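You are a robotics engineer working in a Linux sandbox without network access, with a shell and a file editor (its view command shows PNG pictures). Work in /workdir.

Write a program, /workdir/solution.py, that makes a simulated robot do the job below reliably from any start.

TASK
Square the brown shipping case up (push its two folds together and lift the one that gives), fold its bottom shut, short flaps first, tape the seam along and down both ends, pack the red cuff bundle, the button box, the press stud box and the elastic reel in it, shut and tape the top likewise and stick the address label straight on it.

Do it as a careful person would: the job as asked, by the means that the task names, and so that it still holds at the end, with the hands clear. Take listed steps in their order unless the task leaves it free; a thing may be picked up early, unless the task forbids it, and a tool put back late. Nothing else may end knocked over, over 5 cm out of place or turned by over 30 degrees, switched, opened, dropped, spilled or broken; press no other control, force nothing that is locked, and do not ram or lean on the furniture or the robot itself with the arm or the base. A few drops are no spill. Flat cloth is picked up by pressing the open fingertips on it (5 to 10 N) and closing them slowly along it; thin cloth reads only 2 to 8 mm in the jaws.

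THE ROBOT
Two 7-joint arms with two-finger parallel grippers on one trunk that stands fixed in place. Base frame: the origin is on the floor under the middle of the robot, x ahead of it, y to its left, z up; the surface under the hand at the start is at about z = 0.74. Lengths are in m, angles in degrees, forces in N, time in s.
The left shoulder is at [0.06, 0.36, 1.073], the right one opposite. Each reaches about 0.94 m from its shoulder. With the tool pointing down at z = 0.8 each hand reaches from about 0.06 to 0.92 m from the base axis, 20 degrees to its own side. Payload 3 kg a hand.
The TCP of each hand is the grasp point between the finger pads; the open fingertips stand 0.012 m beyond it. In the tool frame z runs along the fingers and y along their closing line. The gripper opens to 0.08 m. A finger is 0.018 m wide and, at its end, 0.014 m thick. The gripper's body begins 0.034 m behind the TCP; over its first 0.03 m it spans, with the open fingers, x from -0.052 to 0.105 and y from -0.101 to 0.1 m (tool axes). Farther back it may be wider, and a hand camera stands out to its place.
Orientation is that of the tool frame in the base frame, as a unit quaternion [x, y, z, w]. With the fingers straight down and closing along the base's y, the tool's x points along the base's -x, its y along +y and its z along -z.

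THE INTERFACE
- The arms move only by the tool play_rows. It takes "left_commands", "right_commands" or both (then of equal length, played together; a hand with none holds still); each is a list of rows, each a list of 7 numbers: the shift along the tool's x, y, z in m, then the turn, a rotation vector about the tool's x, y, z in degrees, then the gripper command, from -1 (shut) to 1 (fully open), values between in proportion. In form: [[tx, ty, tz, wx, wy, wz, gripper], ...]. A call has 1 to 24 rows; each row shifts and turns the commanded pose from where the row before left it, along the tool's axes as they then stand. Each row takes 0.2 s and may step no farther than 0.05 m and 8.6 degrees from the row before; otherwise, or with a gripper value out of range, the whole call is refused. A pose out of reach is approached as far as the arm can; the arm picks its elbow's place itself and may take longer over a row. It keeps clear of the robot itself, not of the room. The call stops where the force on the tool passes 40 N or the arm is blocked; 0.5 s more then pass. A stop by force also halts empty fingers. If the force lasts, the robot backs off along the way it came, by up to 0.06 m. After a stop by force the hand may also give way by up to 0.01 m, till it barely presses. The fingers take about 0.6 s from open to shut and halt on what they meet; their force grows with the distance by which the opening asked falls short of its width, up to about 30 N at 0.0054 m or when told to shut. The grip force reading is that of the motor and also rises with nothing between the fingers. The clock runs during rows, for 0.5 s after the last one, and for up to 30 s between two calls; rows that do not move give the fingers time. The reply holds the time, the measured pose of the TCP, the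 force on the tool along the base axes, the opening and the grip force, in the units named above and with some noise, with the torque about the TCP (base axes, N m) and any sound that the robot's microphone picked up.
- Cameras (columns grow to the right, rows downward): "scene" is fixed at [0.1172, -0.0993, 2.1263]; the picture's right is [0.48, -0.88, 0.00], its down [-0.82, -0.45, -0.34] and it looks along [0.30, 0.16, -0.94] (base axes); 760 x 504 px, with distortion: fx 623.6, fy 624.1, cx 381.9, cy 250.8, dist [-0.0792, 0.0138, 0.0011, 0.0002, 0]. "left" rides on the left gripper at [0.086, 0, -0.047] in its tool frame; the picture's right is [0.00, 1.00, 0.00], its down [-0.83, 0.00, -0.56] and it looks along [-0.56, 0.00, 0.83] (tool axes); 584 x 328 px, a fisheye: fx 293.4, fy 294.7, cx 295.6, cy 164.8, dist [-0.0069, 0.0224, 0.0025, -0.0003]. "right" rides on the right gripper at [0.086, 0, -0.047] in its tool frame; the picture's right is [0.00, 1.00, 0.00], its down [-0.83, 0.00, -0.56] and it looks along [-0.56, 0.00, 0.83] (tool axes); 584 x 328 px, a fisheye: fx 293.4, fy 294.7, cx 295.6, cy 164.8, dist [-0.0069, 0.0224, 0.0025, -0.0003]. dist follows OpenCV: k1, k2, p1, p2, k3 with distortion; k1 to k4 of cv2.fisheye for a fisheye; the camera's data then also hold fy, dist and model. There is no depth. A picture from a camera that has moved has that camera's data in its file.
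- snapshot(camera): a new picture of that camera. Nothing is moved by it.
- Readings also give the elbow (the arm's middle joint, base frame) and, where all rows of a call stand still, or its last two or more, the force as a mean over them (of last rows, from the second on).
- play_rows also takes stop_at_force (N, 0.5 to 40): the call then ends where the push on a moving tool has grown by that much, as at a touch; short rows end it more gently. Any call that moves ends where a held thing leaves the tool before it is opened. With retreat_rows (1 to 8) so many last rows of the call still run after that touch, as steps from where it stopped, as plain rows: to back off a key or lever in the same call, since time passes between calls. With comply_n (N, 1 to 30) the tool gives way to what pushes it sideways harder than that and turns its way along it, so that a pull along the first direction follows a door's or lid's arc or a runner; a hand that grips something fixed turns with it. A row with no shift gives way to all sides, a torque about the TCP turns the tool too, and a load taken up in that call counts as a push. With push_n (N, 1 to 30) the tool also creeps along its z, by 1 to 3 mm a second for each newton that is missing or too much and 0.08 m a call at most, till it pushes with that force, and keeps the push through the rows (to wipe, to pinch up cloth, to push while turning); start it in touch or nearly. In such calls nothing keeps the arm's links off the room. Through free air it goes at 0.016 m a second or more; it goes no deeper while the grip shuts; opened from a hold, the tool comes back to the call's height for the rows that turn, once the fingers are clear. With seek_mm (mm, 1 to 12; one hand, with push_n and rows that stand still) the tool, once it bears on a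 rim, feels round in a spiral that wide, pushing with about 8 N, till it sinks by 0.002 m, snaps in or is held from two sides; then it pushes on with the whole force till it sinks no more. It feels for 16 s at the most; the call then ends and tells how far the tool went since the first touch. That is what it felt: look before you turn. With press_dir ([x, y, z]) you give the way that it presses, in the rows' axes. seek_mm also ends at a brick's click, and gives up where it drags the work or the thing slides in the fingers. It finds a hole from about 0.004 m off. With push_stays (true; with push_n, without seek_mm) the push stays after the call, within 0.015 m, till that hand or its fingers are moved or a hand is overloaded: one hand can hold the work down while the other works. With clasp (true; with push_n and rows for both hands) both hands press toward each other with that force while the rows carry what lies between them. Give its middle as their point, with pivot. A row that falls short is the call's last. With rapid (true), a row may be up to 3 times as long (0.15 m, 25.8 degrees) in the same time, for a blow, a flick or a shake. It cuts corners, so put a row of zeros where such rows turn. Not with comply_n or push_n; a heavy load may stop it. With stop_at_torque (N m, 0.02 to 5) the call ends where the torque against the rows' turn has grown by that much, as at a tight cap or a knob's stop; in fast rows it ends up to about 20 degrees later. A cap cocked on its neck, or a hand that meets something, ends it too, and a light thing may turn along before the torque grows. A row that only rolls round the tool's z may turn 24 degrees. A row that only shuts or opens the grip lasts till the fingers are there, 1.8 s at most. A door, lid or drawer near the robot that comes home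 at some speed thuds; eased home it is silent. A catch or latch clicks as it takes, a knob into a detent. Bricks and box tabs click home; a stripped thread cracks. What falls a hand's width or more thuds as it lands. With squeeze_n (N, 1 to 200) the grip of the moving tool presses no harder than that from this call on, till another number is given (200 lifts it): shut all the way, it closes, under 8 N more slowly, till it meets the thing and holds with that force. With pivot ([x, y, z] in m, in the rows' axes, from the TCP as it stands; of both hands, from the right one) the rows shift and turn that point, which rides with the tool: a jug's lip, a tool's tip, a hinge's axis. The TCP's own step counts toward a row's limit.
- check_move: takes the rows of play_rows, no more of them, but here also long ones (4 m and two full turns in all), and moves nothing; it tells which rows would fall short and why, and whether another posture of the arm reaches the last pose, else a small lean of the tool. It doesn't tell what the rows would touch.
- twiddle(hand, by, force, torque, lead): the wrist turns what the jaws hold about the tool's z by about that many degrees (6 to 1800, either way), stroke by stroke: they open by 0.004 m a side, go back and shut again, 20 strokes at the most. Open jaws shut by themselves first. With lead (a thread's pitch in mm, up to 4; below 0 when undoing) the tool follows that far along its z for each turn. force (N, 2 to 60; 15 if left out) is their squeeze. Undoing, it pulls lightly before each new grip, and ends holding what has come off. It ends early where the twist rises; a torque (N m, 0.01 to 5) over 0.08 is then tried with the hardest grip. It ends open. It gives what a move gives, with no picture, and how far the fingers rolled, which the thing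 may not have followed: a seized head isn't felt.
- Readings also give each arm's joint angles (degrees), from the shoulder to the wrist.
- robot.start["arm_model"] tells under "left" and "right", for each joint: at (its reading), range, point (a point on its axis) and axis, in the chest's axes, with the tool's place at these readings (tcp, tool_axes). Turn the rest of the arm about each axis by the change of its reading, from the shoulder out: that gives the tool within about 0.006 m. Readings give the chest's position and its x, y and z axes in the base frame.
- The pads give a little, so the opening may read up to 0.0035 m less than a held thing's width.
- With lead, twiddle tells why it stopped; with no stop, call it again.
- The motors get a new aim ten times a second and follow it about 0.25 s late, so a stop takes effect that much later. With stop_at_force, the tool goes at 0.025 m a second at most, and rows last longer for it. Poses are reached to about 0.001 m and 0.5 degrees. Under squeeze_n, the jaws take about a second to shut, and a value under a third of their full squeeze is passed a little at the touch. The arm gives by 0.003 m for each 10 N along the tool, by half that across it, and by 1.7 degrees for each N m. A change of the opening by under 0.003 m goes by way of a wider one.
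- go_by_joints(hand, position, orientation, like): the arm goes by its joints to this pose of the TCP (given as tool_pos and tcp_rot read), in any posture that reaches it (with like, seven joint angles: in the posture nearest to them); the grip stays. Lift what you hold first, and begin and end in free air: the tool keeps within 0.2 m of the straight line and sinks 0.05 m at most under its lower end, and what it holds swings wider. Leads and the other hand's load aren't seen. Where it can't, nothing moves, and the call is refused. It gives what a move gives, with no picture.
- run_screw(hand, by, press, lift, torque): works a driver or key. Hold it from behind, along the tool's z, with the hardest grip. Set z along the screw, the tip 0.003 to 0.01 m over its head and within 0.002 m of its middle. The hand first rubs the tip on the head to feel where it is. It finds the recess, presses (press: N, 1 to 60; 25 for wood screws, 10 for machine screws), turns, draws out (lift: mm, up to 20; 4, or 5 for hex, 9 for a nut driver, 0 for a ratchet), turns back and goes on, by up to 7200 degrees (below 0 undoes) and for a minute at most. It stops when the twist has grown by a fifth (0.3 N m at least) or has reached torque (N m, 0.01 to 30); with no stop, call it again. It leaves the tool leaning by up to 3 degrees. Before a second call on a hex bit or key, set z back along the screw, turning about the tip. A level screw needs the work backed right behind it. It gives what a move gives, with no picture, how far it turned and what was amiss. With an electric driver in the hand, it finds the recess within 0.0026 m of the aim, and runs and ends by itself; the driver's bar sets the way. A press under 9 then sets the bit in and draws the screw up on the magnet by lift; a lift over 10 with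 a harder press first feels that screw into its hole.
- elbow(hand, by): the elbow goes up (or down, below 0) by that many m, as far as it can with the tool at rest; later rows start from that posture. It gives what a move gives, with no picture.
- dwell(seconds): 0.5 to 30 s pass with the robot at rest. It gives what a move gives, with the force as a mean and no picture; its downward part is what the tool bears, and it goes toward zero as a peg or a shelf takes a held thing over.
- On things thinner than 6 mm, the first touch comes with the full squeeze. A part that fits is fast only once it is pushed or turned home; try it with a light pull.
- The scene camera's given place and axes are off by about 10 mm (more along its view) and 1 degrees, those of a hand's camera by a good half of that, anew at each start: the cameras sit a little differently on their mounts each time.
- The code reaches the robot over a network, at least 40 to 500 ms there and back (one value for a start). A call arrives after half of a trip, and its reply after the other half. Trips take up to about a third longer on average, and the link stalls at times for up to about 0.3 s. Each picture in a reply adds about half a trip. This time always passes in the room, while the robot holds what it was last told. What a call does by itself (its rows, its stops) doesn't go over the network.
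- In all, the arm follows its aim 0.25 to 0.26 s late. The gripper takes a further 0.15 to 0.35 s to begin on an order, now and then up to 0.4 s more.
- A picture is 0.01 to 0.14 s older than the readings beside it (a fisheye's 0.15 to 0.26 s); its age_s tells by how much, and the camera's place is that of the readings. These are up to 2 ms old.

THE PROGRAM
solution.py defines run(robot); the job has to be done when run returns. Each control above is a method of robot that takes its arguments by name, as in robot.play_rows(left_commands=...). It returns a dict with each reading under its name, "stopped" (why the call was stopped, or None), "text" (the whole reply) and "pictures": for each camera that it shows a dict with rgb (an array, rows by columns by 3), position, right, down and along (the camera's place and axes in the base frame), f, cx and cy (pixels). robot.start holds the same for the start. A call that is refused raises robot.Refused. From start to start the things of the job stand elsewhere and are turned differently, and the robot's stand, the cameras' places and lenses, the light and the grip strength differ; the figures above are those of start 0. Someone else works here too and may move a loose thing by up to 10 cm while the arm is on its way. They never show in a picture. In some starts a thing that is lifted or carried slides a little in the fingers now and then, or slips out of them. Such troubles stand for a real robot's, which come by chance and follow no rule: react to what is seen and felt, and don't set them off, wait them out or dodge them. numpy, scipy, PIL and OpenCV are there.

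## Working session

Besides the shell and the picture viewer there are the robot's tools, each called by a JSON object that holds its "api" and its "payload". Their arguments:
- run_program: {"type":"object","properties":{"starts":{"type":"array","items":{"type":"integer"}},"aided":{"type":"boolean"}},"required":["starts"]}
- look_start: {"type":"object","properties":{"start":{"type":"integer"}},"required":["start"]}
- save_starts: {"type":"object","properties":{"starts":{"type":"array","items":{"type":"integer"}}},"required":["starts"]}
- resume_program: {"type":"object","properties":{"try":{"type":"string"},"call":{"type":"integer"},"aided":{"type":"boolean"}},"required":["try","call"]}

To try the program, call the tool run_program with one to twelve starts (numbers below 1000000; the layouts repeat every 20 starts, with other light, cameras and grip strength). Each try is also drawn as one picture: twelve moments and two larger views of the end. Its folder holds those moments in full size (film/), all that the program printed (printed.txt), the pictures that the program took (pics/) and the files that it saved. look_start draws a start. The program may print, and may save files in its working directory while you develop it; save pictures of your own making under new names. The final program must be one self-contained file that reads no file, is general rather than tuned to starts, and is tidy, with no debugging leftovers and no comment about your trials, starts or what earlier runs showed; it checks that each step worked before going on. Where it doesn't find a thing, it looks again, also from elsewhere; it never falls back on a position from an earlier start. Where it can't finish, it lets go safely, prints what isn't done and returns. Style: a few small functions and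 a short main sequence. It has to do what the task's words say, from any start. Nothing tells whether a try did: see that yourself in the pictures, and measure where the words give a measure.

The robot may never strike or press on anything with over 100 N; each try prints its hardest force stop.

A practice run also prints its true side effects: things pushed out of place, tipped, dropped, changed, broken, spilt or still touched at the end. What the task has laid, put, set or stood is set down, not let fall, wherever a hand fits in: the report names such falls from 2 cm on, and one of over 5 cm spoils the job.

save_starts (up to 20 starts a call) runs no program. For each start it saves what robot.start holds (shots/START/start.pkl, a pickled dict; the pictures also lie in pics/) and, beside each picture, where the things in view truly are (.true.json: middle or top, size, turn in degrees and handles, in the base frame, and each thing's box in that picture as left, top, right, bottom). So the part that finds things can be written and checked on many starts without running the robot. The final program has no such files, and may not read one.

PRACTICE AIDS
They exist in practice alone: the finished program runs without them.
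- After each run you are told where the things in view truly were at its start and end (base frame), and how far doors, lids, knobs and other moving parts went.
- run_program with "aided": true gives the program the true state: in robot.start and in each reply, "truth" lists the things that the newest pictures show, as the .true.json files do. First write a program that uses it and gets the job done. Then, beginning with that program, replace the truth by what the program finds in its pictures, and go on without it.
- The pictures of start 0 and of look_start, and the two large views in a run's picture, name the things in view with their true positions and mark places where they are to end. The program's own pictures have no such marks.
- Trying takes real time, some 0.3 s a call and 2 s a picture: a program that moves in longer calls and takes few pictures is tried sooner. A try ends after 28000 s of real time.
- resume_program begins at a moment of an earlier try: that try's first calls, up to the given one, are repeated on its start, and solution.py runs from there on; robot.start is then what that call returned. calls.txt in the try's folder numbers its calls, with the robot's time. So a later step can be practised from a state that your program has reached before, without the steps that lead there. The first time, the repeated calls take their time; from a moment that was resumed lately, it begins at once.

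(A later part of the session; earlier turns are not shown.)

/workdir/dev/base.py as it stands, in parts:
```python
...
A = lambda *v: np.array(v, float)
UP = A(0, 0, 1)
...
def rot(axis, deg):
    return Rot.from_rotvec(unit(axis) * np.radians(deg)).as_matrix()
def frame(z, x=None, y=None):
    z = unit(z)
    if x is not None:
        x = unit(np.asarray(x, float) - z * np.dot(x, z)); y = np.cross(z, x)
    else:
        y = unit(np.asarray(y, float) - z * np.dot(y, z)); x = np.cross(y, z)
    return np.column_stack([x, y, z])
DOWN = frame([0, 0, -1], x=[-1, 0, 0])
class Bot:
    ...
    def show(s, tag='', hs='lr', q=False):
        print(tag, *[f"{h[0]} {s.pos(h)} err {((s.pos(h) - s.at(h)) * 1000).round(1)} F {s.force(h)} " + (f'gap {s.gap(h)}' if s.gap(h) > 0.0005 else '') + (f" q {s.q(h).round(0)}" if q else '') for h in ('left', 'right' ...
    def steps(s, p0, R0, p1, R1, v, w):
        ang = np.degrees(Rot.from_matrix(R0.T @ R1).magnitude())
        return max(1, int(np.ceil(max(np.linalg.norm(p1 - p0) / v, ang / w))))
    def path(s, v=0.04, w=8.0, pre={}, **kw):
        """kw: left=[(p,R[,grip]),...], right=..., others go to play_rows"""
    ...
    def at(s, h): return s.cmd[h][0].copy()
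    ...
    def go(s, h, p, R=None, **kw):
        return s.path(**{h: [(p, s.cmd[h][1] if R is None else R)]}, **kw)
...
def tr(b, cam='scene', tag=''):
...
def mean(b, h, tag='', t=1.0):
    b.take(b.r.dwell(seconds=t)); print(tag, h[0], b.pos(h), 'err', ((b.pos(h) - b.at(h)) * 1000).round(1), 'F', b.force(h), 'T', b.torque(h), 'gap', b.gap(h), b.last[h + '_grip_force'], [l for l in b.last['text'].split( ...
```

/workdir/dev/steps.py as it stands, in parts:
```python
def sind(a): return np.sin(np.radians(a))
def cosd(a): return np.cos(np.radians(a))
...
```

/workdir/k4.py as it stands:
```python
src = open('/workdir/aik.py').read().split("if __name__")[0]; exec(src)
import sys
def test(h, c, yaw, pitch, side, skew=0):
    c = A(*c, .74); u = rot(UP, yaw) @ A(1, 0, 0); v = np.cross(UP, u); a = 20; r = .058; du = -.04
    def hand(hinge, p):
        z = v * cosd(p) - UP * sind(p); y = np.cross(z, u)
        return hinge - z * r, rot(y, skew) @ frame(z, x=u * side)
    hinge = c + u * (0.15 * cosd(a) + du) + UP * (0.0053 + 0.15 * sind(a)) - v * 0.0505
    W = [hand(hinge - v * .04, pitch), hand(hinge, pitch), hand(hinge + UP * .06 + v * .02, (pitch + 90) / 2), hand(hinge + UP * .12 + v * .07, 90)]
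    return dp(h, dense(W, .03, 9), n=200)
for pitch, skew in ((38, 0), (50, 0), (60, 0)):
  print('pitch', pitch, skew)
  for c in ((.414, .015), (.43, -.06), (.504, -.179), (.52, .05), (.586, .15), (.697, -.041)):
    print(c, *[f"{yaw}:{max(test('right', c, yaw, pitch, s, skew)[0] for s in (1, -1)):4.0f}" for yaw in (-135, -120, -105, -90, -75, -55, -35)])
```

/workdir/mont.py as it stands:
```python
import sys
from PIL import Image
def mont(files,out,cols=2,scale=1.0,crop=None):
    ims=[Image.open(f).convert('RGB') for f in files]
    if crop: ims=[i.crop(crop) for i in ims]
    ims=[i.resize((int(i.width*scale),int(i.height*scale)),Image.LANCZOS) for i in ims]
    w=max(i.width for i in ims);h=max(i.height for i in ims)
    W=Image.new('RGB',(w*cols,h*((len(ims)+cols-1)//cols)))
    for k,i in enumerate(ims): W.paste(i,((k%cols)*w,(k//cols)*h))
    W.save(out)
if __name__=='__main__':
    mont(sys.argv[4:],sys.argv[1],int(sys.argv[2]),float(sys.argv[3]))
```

View /workdir/v/a.png

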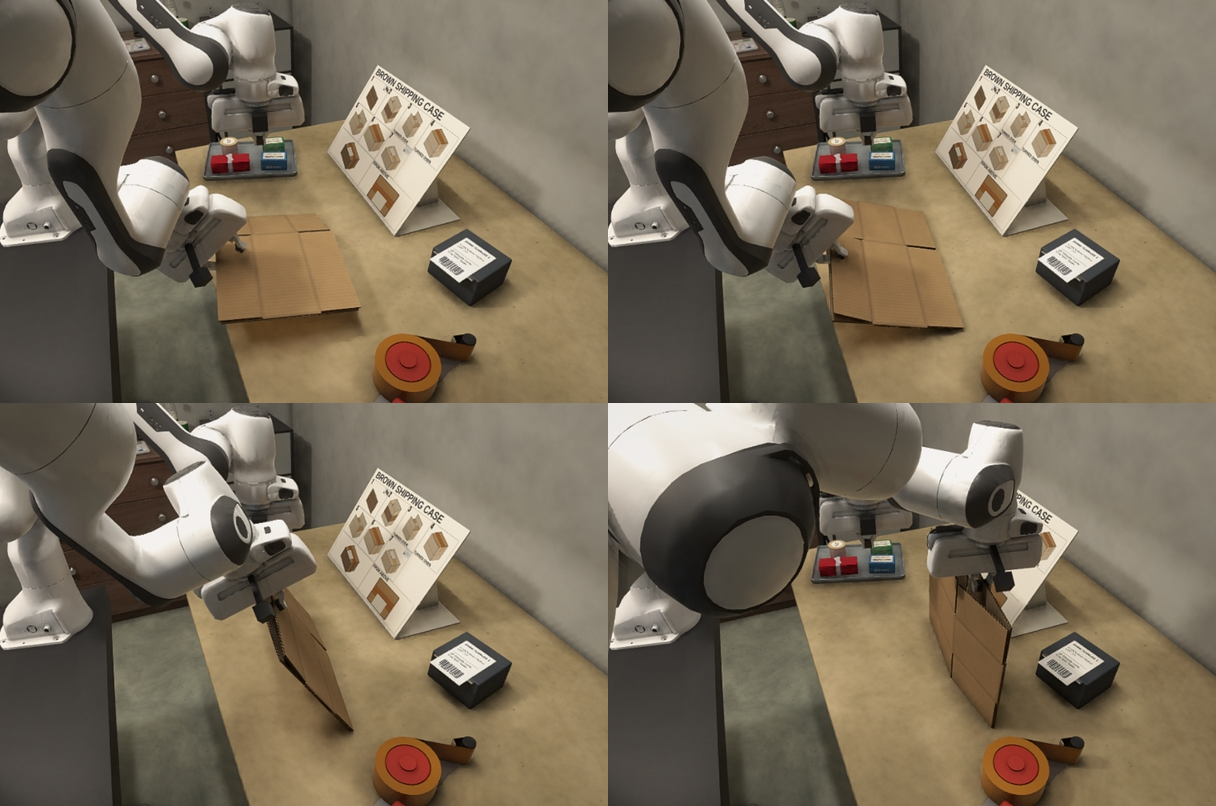

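```bash
cd /workdir
cat >> dev/steps.py <<'E'
def leaning(inward, lean):
    """fingers down, camera outward, leaning outward"""
    return frame(inward * sind(lean) - UP * cosd(lean), x=-inward * cosd(lean) - UP * sind(lean))
def overfold(b, B, u, a0, a1):
    v = np.cross(UP, u)
    def tip(a, off=0):
        w = -(u * cosd(a) + v * sind(a)); m = -u * sind(a) + v * cosd(a)
        return B + w * 0.125 + m * (0.0215 + off) + UP * 0.165, leaning(rot(UP, max(0, a - 90) * 0.8 + 5) @ u, 55)
    b.grip['left'] = -1
    p, R = tip(a0, 0.015)
    b.path(left=[(p - u * 0.05, R), (p, R)]); b.show('pusher', q=True)
    for a2 in a1:
        b.path(left=[tip(a) for a in np.linspace(a0, a2, 12)], v=0.01); mean(b, 'left', a2); mean(b, 'right', a2, 0.5); tr(b)
        b.path(left=[tip(a) for a in np.linspace(a2, a2 - 55, 6)], v=0.01); tr(b); a0 = a2 - 55
E
cat > dev/e6.py <<'E'
def run(robot):
    b = Bot(robot)
    u = rot(UP, -101) @ A(1, 0, 0); v = np.cross(UP, u)
    P = A(0.56, 0.02, 0.74); u = rot(UP, -75) @ A(1, 0, 0); v = np.cross(UP, u)
    z = b.at('right')[2]; R = frame(-UP, x=u)
    g = P + v * 0.0768 - u * 0.04; g[2] = z
    b.path(right=[(b.at('right') + UP * 0.015, b.cmd['right'][1]), (g + UP * 0.015, R), (g, R)], v=0.02, w=4); tr(b)
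    overfold(b, P + v * 0.075 - u * 0.11, u, 15, (100, 115, 125))
E
cat dev/base.py dev/steps.py dev/e6.py > solution.py; tail -3 runs/014_start15/calls.txt
```

```text
27 55.9 s play_rows
28 57.6 s dwell
29 57.7 s snapshot
```

{"api": "resume_program", "payload": {"try": "runs/014_start15", "call": 29, "aided": true}}

```text
start 15: the program ran to its end; ended at 103 s after 22 calls; force stops 2, the hardest at 42 N; side effects: parcel back bottom is still touched; parcel left bottom is still touched; parcel front bottom is still touched; picture: runs/015_start15/film.png
truly, at the start (base frame, m): brown shipping case middle [0.522, 0.045, 0.742], turned -101.0 degrees; red cuff bundle middle [0.52, 0.424, 0.762], turned 75.0 degrees; brown shipping case inside top [0.478, 0.053, 0.818], turned -101.0 degrees; button box middle [0.642, 0.388, 0.762], turned 159.0 degrees; press stud box middle [0.666, 0.469, 0.764], turned 167.0 degrees; elastic reel middle [0.537, 0.509, 0.766], turned 73.0 degrees; address label middle [0.853, -0.194, 0.815], turned -78.0 degrees; brown shipping case back bottom flap middle [0.407, -0.086, 0.751], turned to 0.0 degrees (shut 90.0, open 0.0); brown shipping case right bottom flap middle [0.404, -0.121, 0.744], turned to -0.0 degrees (shut 90.0, open 0.0); brown shipping case back wall middle [0.494, -0.102, 0.751], turned to 178.0 degrees (shut 90.0, open 0.0); brown shipping case right wall middle [0.487, -0.137, 0.744], turned to 2.0 degrees (shut 90.0, open 0.0); brown shipping case front bottom flap middle [0.435, 0.062, 0.742], turned to 0.0 degrees (shut 90.0, open 0.0); brown shipping case left bottom flap middle [0.445, 0.095, 0.748], turned to 0.0 degrees (shut 90.0, open 0.0); brown shipping case left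 wall middle [0.529, 0.08, 0.748], turned to 2.0 degrees (shut 90.0, open 0.0); brown shipping case back top flap middle [0.581, -0.119, 0.751], turned to 0.0 degrees (shut 90.0, open 0.0); grey trims tray middle [0.587, 0.448, 0.748], turned 73.0 degrees
truly, at the end (base frame, m): brown shipping case middle [0.529, 0.089, 0.879], turned -74.0 degrees; red cuff bundle middle [0.52, 0.424, 0.762], turned 75.0 degrees; brown shipping case inside top [0.604, 0.116, 0.919], turned -74.0 degrees; button box middle [0.642, 0.388, 0.762], turned 159.0 degrees; press stud box middle [0.666, 0.469, 0.764], turned 167.0 degrees; address label middle [0.853, -0.194, 0.815], turned -78.0 degrees; brown shipping case back bottom flap middle [0.655, 0.016, 0.977], turned to 3.9 degrees (shut 90.0, open 0.0); brown shipping case left wall middle [0.562, 0.153, 0.869], turned to 38.5 degrees (shut 90.0, open 0.0); brown shipping case left bottom flap middle [0.564, 0.164, 0.953], turned to 1.5 degrees (shut 90.0, open 0.0); brown shipping case right bottom flap middle [0.623, -0.048, 0.983], turned to -1.4 degrees (shut 90.0, open 0.0); brown shipping case front bottom flap middle [0.531, 0.102, 0.967], turned to 0.5 degrees (shut 90.0, open 0.0); brown shipping case back wall middle [0.655, 0.004, 0.889], turned to 141.5 degrees (shut 90.0, open 0.0); brown shipping case right wall middle [0.622, -0.06, 0.899], turned to 38.5 degrees (shut 90.0, open 0.0); brown shipping case left top flap middle [0.561, 0.141, 0.785], turned to -0.6 degrees (shut 90.0, open 0.0); brown shipping case front top flap middle [0.527, 0.076, 0.791], turned to 0.8 degrees (shut 90.0, open 0.0); brown shipping case back top flap middle [0.653, -0.009, 0.801], turned to -1.0 degrees (shut 90.0, open 0.0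)
truly, parts that move: brown shipping case back bottom flap turns from 90 (shut) to 0 (open) degrees: 0 at the start, -12.5 to 15.6 on the way, 3.9 at the end; brown shipping case right bottom flap turns from 90 (shut) to 0 (open) degrees: -0 at the start, -11.7 to -0 on the way, -1.4 at the end; brown shipping case back wall turns from 90 (shut) to 0 (open) degrees: 178 at the start, 89.3 to 178 on the way, 141.5 at the end; brown shipping case right wall turns from 90 (shut) to 0 (open) degrees: 2 at the start, 2 to 90.7 on the way, 38.5 at the end; brown shipping case front bottom flap turns from 90 (shut) to 0 (open) degrees: 0 at the start, -0.1 to 6.9 on the way, 0.5 at the end; brown shipping case left bottom flap turns from 90 (shut) to 0 (open) degrees: 0 at the start, -6.1 to 1.5 on the way, 1.5 at the end; brown shipping case left wall turns from 90 (shut) to 0 (open) degrees: 2 at the start, 2 to 90.7 on the way, 38.5 at the end; brown shipping case back top flap turns from 90 (shut) to 0 (open) degrees: 0 at the start, -1 to 0 on the way, -1 at the end
```

```bash
cd /workdir; ./lg 1 260; P=$(ls -d runs/* | tail -1)/pics; python3 mont.py v/a.png 2 0.8 $(ls $P/*scene.png | tail -4)
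```

```text
  case [0.639, 0.192, 0.871] yaw -106.0 tilt 93; babof=2.2 rbof=-11.7 fbof=6.9 baw=175.6 lbof=-6
   !! ['stopped in row 10 (right hand): the force on the tool passed its limit at 41 N (the readings are from after the stop); the commanded pose is now the measured one']
pusher l [0.573  0.294  0.9037] err [0. 0. 0.] F [0.8 1.2 0.6]  q [ -10.   12.    6.  137.   82.   50. -141.] r [0.6344 0.0627 0.9847] err [0. 0. 0.] F [-0.1 -1.6 -0.3] gap 0.0034 q [  4.  42.  44.  82. -30.  68. -52.] stopped in row 10 (right hand): the force
   !! ['stopped in row 15 (right hand): the force on the tool passed its limit at 42 N (the readings are from after the stop); the commanded pose is now the measured one']
100 l [0.4939 0.2356 0.9016] err [ 0.2 -0.1 -0.1] F [-0.9  6.8  1.4] T [ 0.02 -0.03  0.13] gap 0.0 17.1 []
100 r [0.6459 0.0469 0.9946] err [ 0.2  0.2 -0.2] F [ 2.  -6.3  2.4] T [0.09 0.11 0.44] gap 0.0076 22.7 []
  case [0.566, 0.128, 0.875] yaw -58.0 tilt 90; rbof=-2.1 lw=8.1 lbof=-3.5 fbof=4.4 ftf=2.1
  case [0.551, 0.116, 0.879] yaw -73.0 tilt 98; babof=6.8 rbof=-4.7 lw=23.2 ftf=-1.8
115 l [0.4889 0.0794 0.9036] err [-5.5 -2.4 -1.4] F [-14.    1.2  -0.6] T [ 0.03 -0.05  0.05] gap 0.0 17.5 []
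115 r [0.6507 0.0467 0.997 ] err [5.  0.  2.2] F [12.5  0.   3.4] T [ 0.36 -0.49 -0.39] gap 0.0079 22.8 []
  case [0.526, -0.003, 0.88] yaw -79.0 tilt 86; babof=11.4 fbof=2.2 lw=81.8
  case [0.536, 0.1, 0.879] yaw -73.0 tilt 94; babof=3.9 lw=33
125 l [0.5007 0.0599 0.9036] err [-6.5 -3.8 -1.4] F [-16.   -1.1  -3. ] T [-0.01  0.05 -0.04] gap 0.0 16.7 []
125 r [0.651  0.0478 0.9982] err [5.3 1.1 3.4] F [14.4  1.7  5.9] T [ 0.44 -0.56 -0.4 ] gap 0.0102 22.9 []
  case [0.537, -0.02, 0.878] yaw -81.0 tilt 83; babof=15.6 lw=90.7
  case [0.529, 0.089, 0.879] yaw -74.0 tilt 94; babof=3.9 lw=38.6
```

View /workdir/v/a.png

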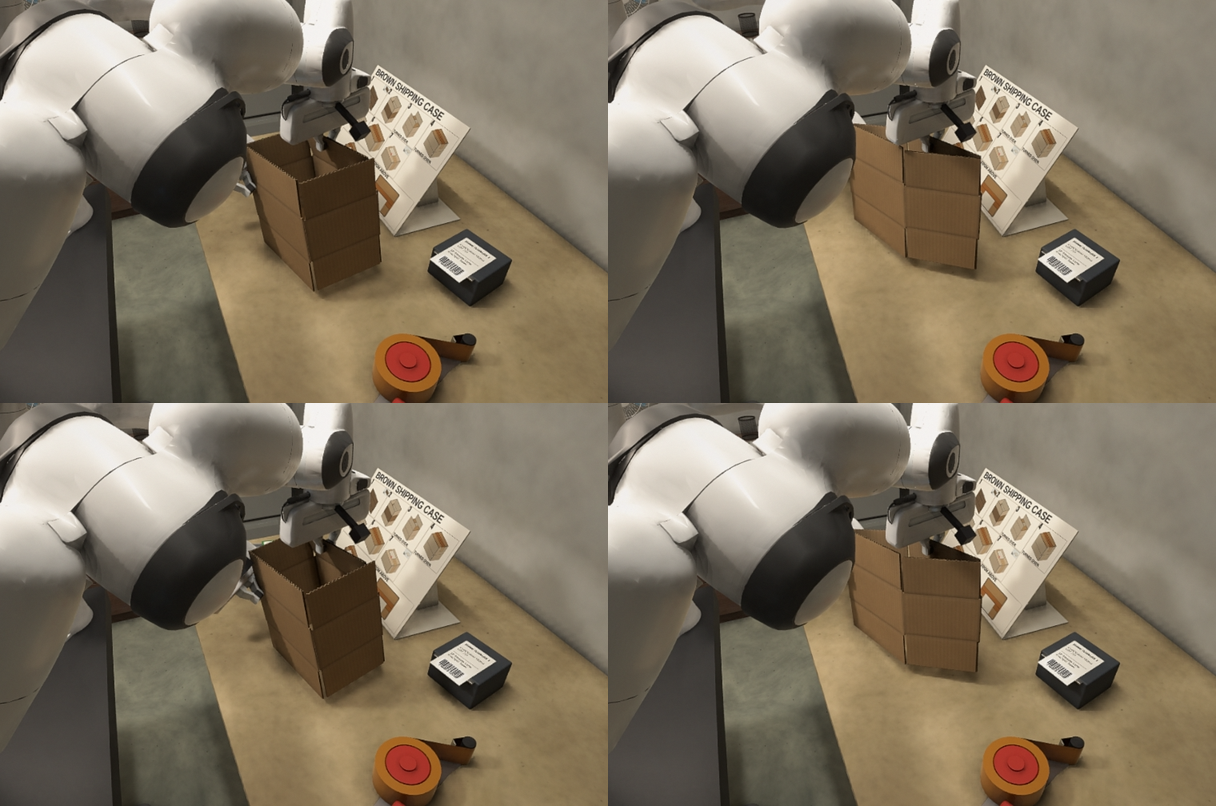

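```bash
cd /workdir; cat > dev/e6.py <<'E'
def run(robot):
    b = Bot(robot)
    b.go('left', A(0.5, 0.4, 1.1), DOWN)
    P = A(0.56, 0.02, 0.74); u = rot(UP, -75) @ A(1, 0, 0); v = np.cross(UP, u)
    z = b.at('right')[2]; R = frame(-UP, x=u)
    g = P + v * 0.0768 - u * 0.04; g[2] = z
    b.path(right=[(b.at('right') + UP * 0.05, b.cmd['right'][1]), (g + UP * 0.05, R)], v=0.02, w=4); mean(b, 'right', 'hang', 2); tr(b)
    for t in (40, 75, 0, -40, 0):
        b.go('right', g + UP * 0.05 - v * 0.05 * (t < 0), rot(u, t) @ R, w=4); mean(b, 'right', t, 2); tr(b)
    b.go('right', g, R, v=0.01); tr(b)
    B = P + v * 0.075 - u * 0.11
    def tip(a, off=0):
        w = -(u * cosd(a) + v * sind(a)); m = -u * sind(a) + v * cosd(a)
        return B + w * 0.125 + m * (0.0215 + off) + UP * 0.16, leaning(rot(UP, max(0, a - 90) * 0.8 + 5) @ u, 60)
    b.grip['left'] = -1
    p, R = tip(15, 0.015)
    b.path(left=[(p - u * 0.07 + UP * 0.1, R), (p - u * 0.07, R), (p, R)], v=0.03); b.show('pusher', q=True)
    a0 = 15
    for a in (40, 60, 75, 85, 92, 100, 110, 125, 110, 90, 70, 50, 30):
        b.path(left=[tip(x) for x in np.linspace(a0, a, 5)], v=0.01); a0 = a; mean(b, 'left', a, 2); tr(b)
E
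cat dev/base.py dev/steps.py dev/e6.py > solution.py
```

```text
(no output)
```

{"api": "resume_program", "payload": {"try": "runs/014_start15", "call": 29, "aided": true}}

```text
start 15: the program ran to its end; ended at 168 s after 61 calls; force stops 0; side effects: parcel back bottom is still touched; picture: runs/016_start15/film.png
truly, at the start (base frame, m): brown shipping case middle [0.522, 0.045, 0.742], turned -101.0 degrees; red cuff bundle middle [0.52, 0.424, 0.762], turned 75.0 degrees; brown shipping case inside top [0.478, 0.053, 0.818], turned -101.0 degrees; button box middle [0.642, 0.388, 0.762], turned 159.0 degrees; press stud box middle [0.666, 0.469, 0.764], turned 167.0 degrees; elastic reel middle [0.537, 0.509, 0.766], turned 73.0 degrees; address label middle [0.853, -0.194, 0.815], turned -78.0 degrees; brown shipping case back bottom flap middle [0.407, -0.086, 0.751], turned to 0.0 degrees (shut 90.0, open 0.0); brown shipping case right bottom flap middle [0.404, -0.121, 0.744], turned to -0.0 degrees (shut 90.0, open 0.0); brown shipping case back wall middle [0.494, -0.102, 0.751], turned to 178.0 degrees (shut 90.0, open 0.0); brown shipping case right wall middle [0.487, -0.137, 0.744], turned to 2.0 degrees (shut 90.0, open 0.0); brown shipping case front bottom flap middle [0.435, 0.062, 0.742], turned to 0.0 degrees (shut 90.0, open 0.0); brown shipping case left bottom flap middle [0.445, 0.095, 0.748], turned to 0.0 degrees (shut 90.0, open 0.0); brown shipping case left wall middle [0.529, 0.08, 0.748], turned to 2.0 degrees (shut 90.0, open 0.0); brown shipping case back top flap middle [0.581, -0.119, 0.751], turned to 0.0 degrees (shut 90.0, open 0.0); grey trims tray middle [0.587, 0.448, 0.748], turned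 73.0 degrees
truly, at the end (base frame, m): brown shipping case middle [0.523, -0.012, 0.866], turned -75.0 degrees; red cuff bundle middle [0.52, 0.424, 0.762], turned 75.0 degrees; brown shipping case inside top [0.594, 0.007, 0.916], turned -75.0 degrees; button box middle [0.642, 0.388, 0.762], turned 159.0 degrees; press stud box middle [0.666, 0.469, 0.764], turned 167.0 degrees; elastic reel middle [0.537, 0.509, 0.766], turned 73.0 degrees; address label middle [0.853, -0.194, 0.815], turned -78.0 degrees; brown shipping case back bottom flap middle [0.654, 0.049, 0.965], turned to 4.7 degrees (shut 90.0, open 0.0); brown shipping case left bottom flap middle [0.558, 0.126, 0.956], turned to 0.0 degrees (shut 90.0, open 0.0); brown shipping case back wall middle [0.663, 0.052, 0.877], turned to 80.3 degrees (shut 90.0, open 0.0); brown shipping case left wall middle [0.564, 0.128, 0.872], turned to 99.7 degrees (shut 90.0, open 0.0); brown shipping case front bottom flap middle [0.517, -0.014, 0.955], turned to -0.0 degrees (shut 90.0, open 0.0); brown shipping case left top flap middle [0.569, 0.13, 0.787], turned to -0.9 degrees (shut 90.0, open 0.0); brown shipping case right bottom flap middle [0.617, -0.09, 0.956], turned to -1.0 degrees (shut 90.0, open 0.0); brown shipping case back top flap middle [0.669, 0.053, 0.788], turned to -0.4 degrees (shut 90.0, open 0.0); brown shipping case right wall middle [0.622, -0.088, 0.872], turned to 99.7 degrees (shut 90.0, open 0.0)
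truly, parts that move: brown shipping case back bottom flap turns from 90 (shut) to 0 (open) degrees: 0 at the start, -1.1 to 4.7 on the way, 4.7 at the end; brown shipping case right bottom flap turns from 90 (shut) to 0 (open) degrees: -0 at the start, -1.4 to -0 on the way, -1 at the end; brown shipping case back wall turns from 90 (shut) to 0 (open) degrees: 178 at the start, 61.4 to 178 on the way, 80.3 at the end; brown shipping case right wall turns from 90 (shut) to 0 (open) degrees: 2 at the start, 2 to 118.6 on the way, 99.7 at the end; brown shipping case front bottom flap turns from 90 (shut) to 0 (open) degrees: 0 at the start, 0 to 0 on the way, -0 at the end; brown shipping case left bottom flap turns from 90 (shut) to 0 (open) degrees: 0 at the start, 0 to 0 on the way, 0 at the end; brown shipping case left wall turns from 90 (shut) to 0 (open) degrees: 2 at the start, 2 to 118.6 on the way, 99.7 at the end; brown shipping case back top flap turns from 90 (shut) to 0 (open) degrees: 0 at the start, -0.4 to 0 on the way, -0.4 at the end
```

```bash
cd /workdir; ./lg 1 200
```

```text
hang r [0.6251 0.0785 1.0296] err [ 1.3 -0.   0.5] F [ 0.2  1.2 -1.9] T [-0.03 -0.03 -0.01] gap 0.0034 22.0 []
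  case [0.552, 0.171, 0.918] yaw -75.0 tilt 90; baw=163.7
40 r [0.6239 0.0794 1.0292] err [0.1 0.9 0.1] F [ 0.7 -0.2 -0.2] T [-0.03  0.09  0.01] gap 0.0034 22.9 []
  case [0.624, 0.188, 0.907] yaw -75.0 tilt 51; baw=159.5
75 r [0.6239 0.0793 1.0289] err [ 0.1  0.8 -0.2] F [-0.1 -0.1 -1.1] T [-0.05  0.09  0.04] gap 0.0034 22.8 []
  case [0.684, 0.199, 0.935] yaw -75.0 tilt 17; baw=155.7
0 r [0.6238 0.0798 1.0289] err [-0.   1.3 -0.2] F [-0.4  0.  -0.5] T [-0.03 -0.02 -0.01] gap 0.0034 22.8 []
  case [0.54, 0.163, 0.916] yaw -75.0 tilt 90; baw=157.9
   !! ['right hand out of reach, approached as far as the arm can: row 9 (row 9: the arm is stretched; short by 0.003 m and 4.0 degrees)']
-40 r [0.5851 0.0698 1.0289] err [ 9.6  4.2 -0.2] F [-0.9  0.2 -1.1] T [-0.05 -0.07  0.03] gap 0.0033 22.9 []
  case [0.463, 0.148, 0.954] yaw -75.0 tilt 119; baw=163.1
0 r [0.6332 0.0818 1.036 ] err [9.4 3.3 6.9] F [-0.7  0.2 -1.1] T [-0.03 -0.02 -0.01] gap 0.0034 23.2 []
  case [0.58, 0.178, 0.916] yaw -75.0 tilt 80; baw=163.2
  case [0.587, 0.18, 0.867] yaw -75.0 tilt 79; baw=163.2
pusher l [0.5709 0.2803 0.8957] err [-2.2  8.1 -4.3] F [-8.5 13.3 -5.2]  q [  19.   16.  -25.  136.   90.   63. -146.] r [0.6472 0.0765 0.9923] err [23.4 -2.  13.2] F [  8.9 -13.1   5.4] gap 0.0062 q 
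40 l [0.5139 0.2353 0.9001] err [-0.   0.3  0.1] F [2.4 1.  0.5] T [-0.01  0.06  0.  ] gap 0.0 17.5 []
  case [0.528, 0.119, 0.866] yaw -70.0 tilt 84; babof=2.2 lw=44.2 ftf=1.6
60 l [0.4896 0.1998 0.8999] err [ 0.8  1.  -0.1] F [2.8 1.6 1.3] T [-0.02  0.05  0.07] gap 0.0 17.4 []
  case [0.515, 0.079, 0.866] yaw -67.0 tilt 85; babof=2.8 lw=56.8 ftf=2
75 l [0.4785 0.1676 0.899 ] err [-0.5  0.4 -1. ] F [1.2 2.  1.6] T [-0.05  0.02  0.02] gap 0.0 17.7 []
  case [0.512, 0.044, 0.866] yaw -67.0 tilt 86; babof=3.4 lw=70.5
85 l [0.4769 0.1464 0.8991] err [-0.2  1.3 -0.9] F [ 1.2  2.1 -0.3] T [-0.02 -0.02 -0.01] gap 0.0 18.0 []
  case [0.514, 0.024, 0.866] yaw -68.0 tilt 86; babof=3.7 lw=79.4
92 l [0.4785 0.1303 0.8993] err [ 0.3  0.6 -0.7] F [0.3 1.9 0.1] T [-0.02  0.04  0.04] gap 0.0 17.8 []
  case [0.517, 0.007, 0.866] yaw -71.0 tilt 86; babof=4.1 lw=88.3
100 l [0.4816 0.1131 0.8994] err [ 0.   0.8 -0.6] F [ 0.   2.6 -0.4] T [0.01 0.   0.03] gap 0.0 16.6 []
  case [0.522, -0.009, 0.866] yaw -74.0 tilt 86; babof=4.3 lw=97.3
110 l [0.4892 0.0913 0.8983] err [-0.  -0.3 -1.7] F [-0.7  0.1  0.3] T [0.   0.01 0.01] gap 0.0 17.4 []
  case [0.532, -0.028, 0.866] yaw -74.0 tilt 86; babof=4.5 lw=106
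125 l [0.5075 0.0635 0.8991] err [ 0.3 -0.2 -0.9] F [-1.1  1.3 -0.4] T [0.05 0.01 0.02] gap 0.0 17.8 []
  case [0.553, -0.053, 0.866] yaw -75.0 tilt 86; babof=4.5 lw=118.6
110 l [0.4889 0.0917 0.8992] err [-0.3  0.1 -0.8] F [0.4 0.7 0.1] T [-0.02  0.01 -0.02] gap 0.0 17.5 []
  case [0.532, -0.027, 0.866] yaw -75.0 tilt 86; babof=4.6 lw=106.2
90 l [0.4775 0.1344 0.899 ] err [-0.2  0.3 -1. ] F [ 0.  -0.4 -0.2] T [-0.03 -0.02  0.01] gap 0.0 18.2 []
  case [0.527, -0.019, 0.866] yaw -75.0 tilt 86; babof=4.7 lw=102.7
70 l [0.4813 0.179  0.9   ] err [-0.  1.  0.] F [ 0.2 -0.1  0.5] T [-0.04 -0.01  0.01] gap 0.0 17.6 []
  case [0.525, -0.016, 0.866] yaw -75.0 tilt 86; babof=4.7 lw=101.3
50 l [0.499  0.2183 0.899 ] err [-0.8  0.3 -1. ] F [ 0.7 -0.6 -0.7] T [ 0.03  0.01 -0.01] gap 0.0 17.5 []
  case [0.524, -0.014, 0.866] yaw -75.0 tilt 86; babof=4.7 lw=100.6
30 l [0.529  0.2497 0.8994] err [-1.8  0.4 -0.6] F [-0.6 -0.2  0.1] T [0.02 0.01 0.04] gap 0.0 17.3 []
  case [0.523, -0.012, 0.866] yaw -75.0 tilt 86; babof=4.7 baw=80.3
```

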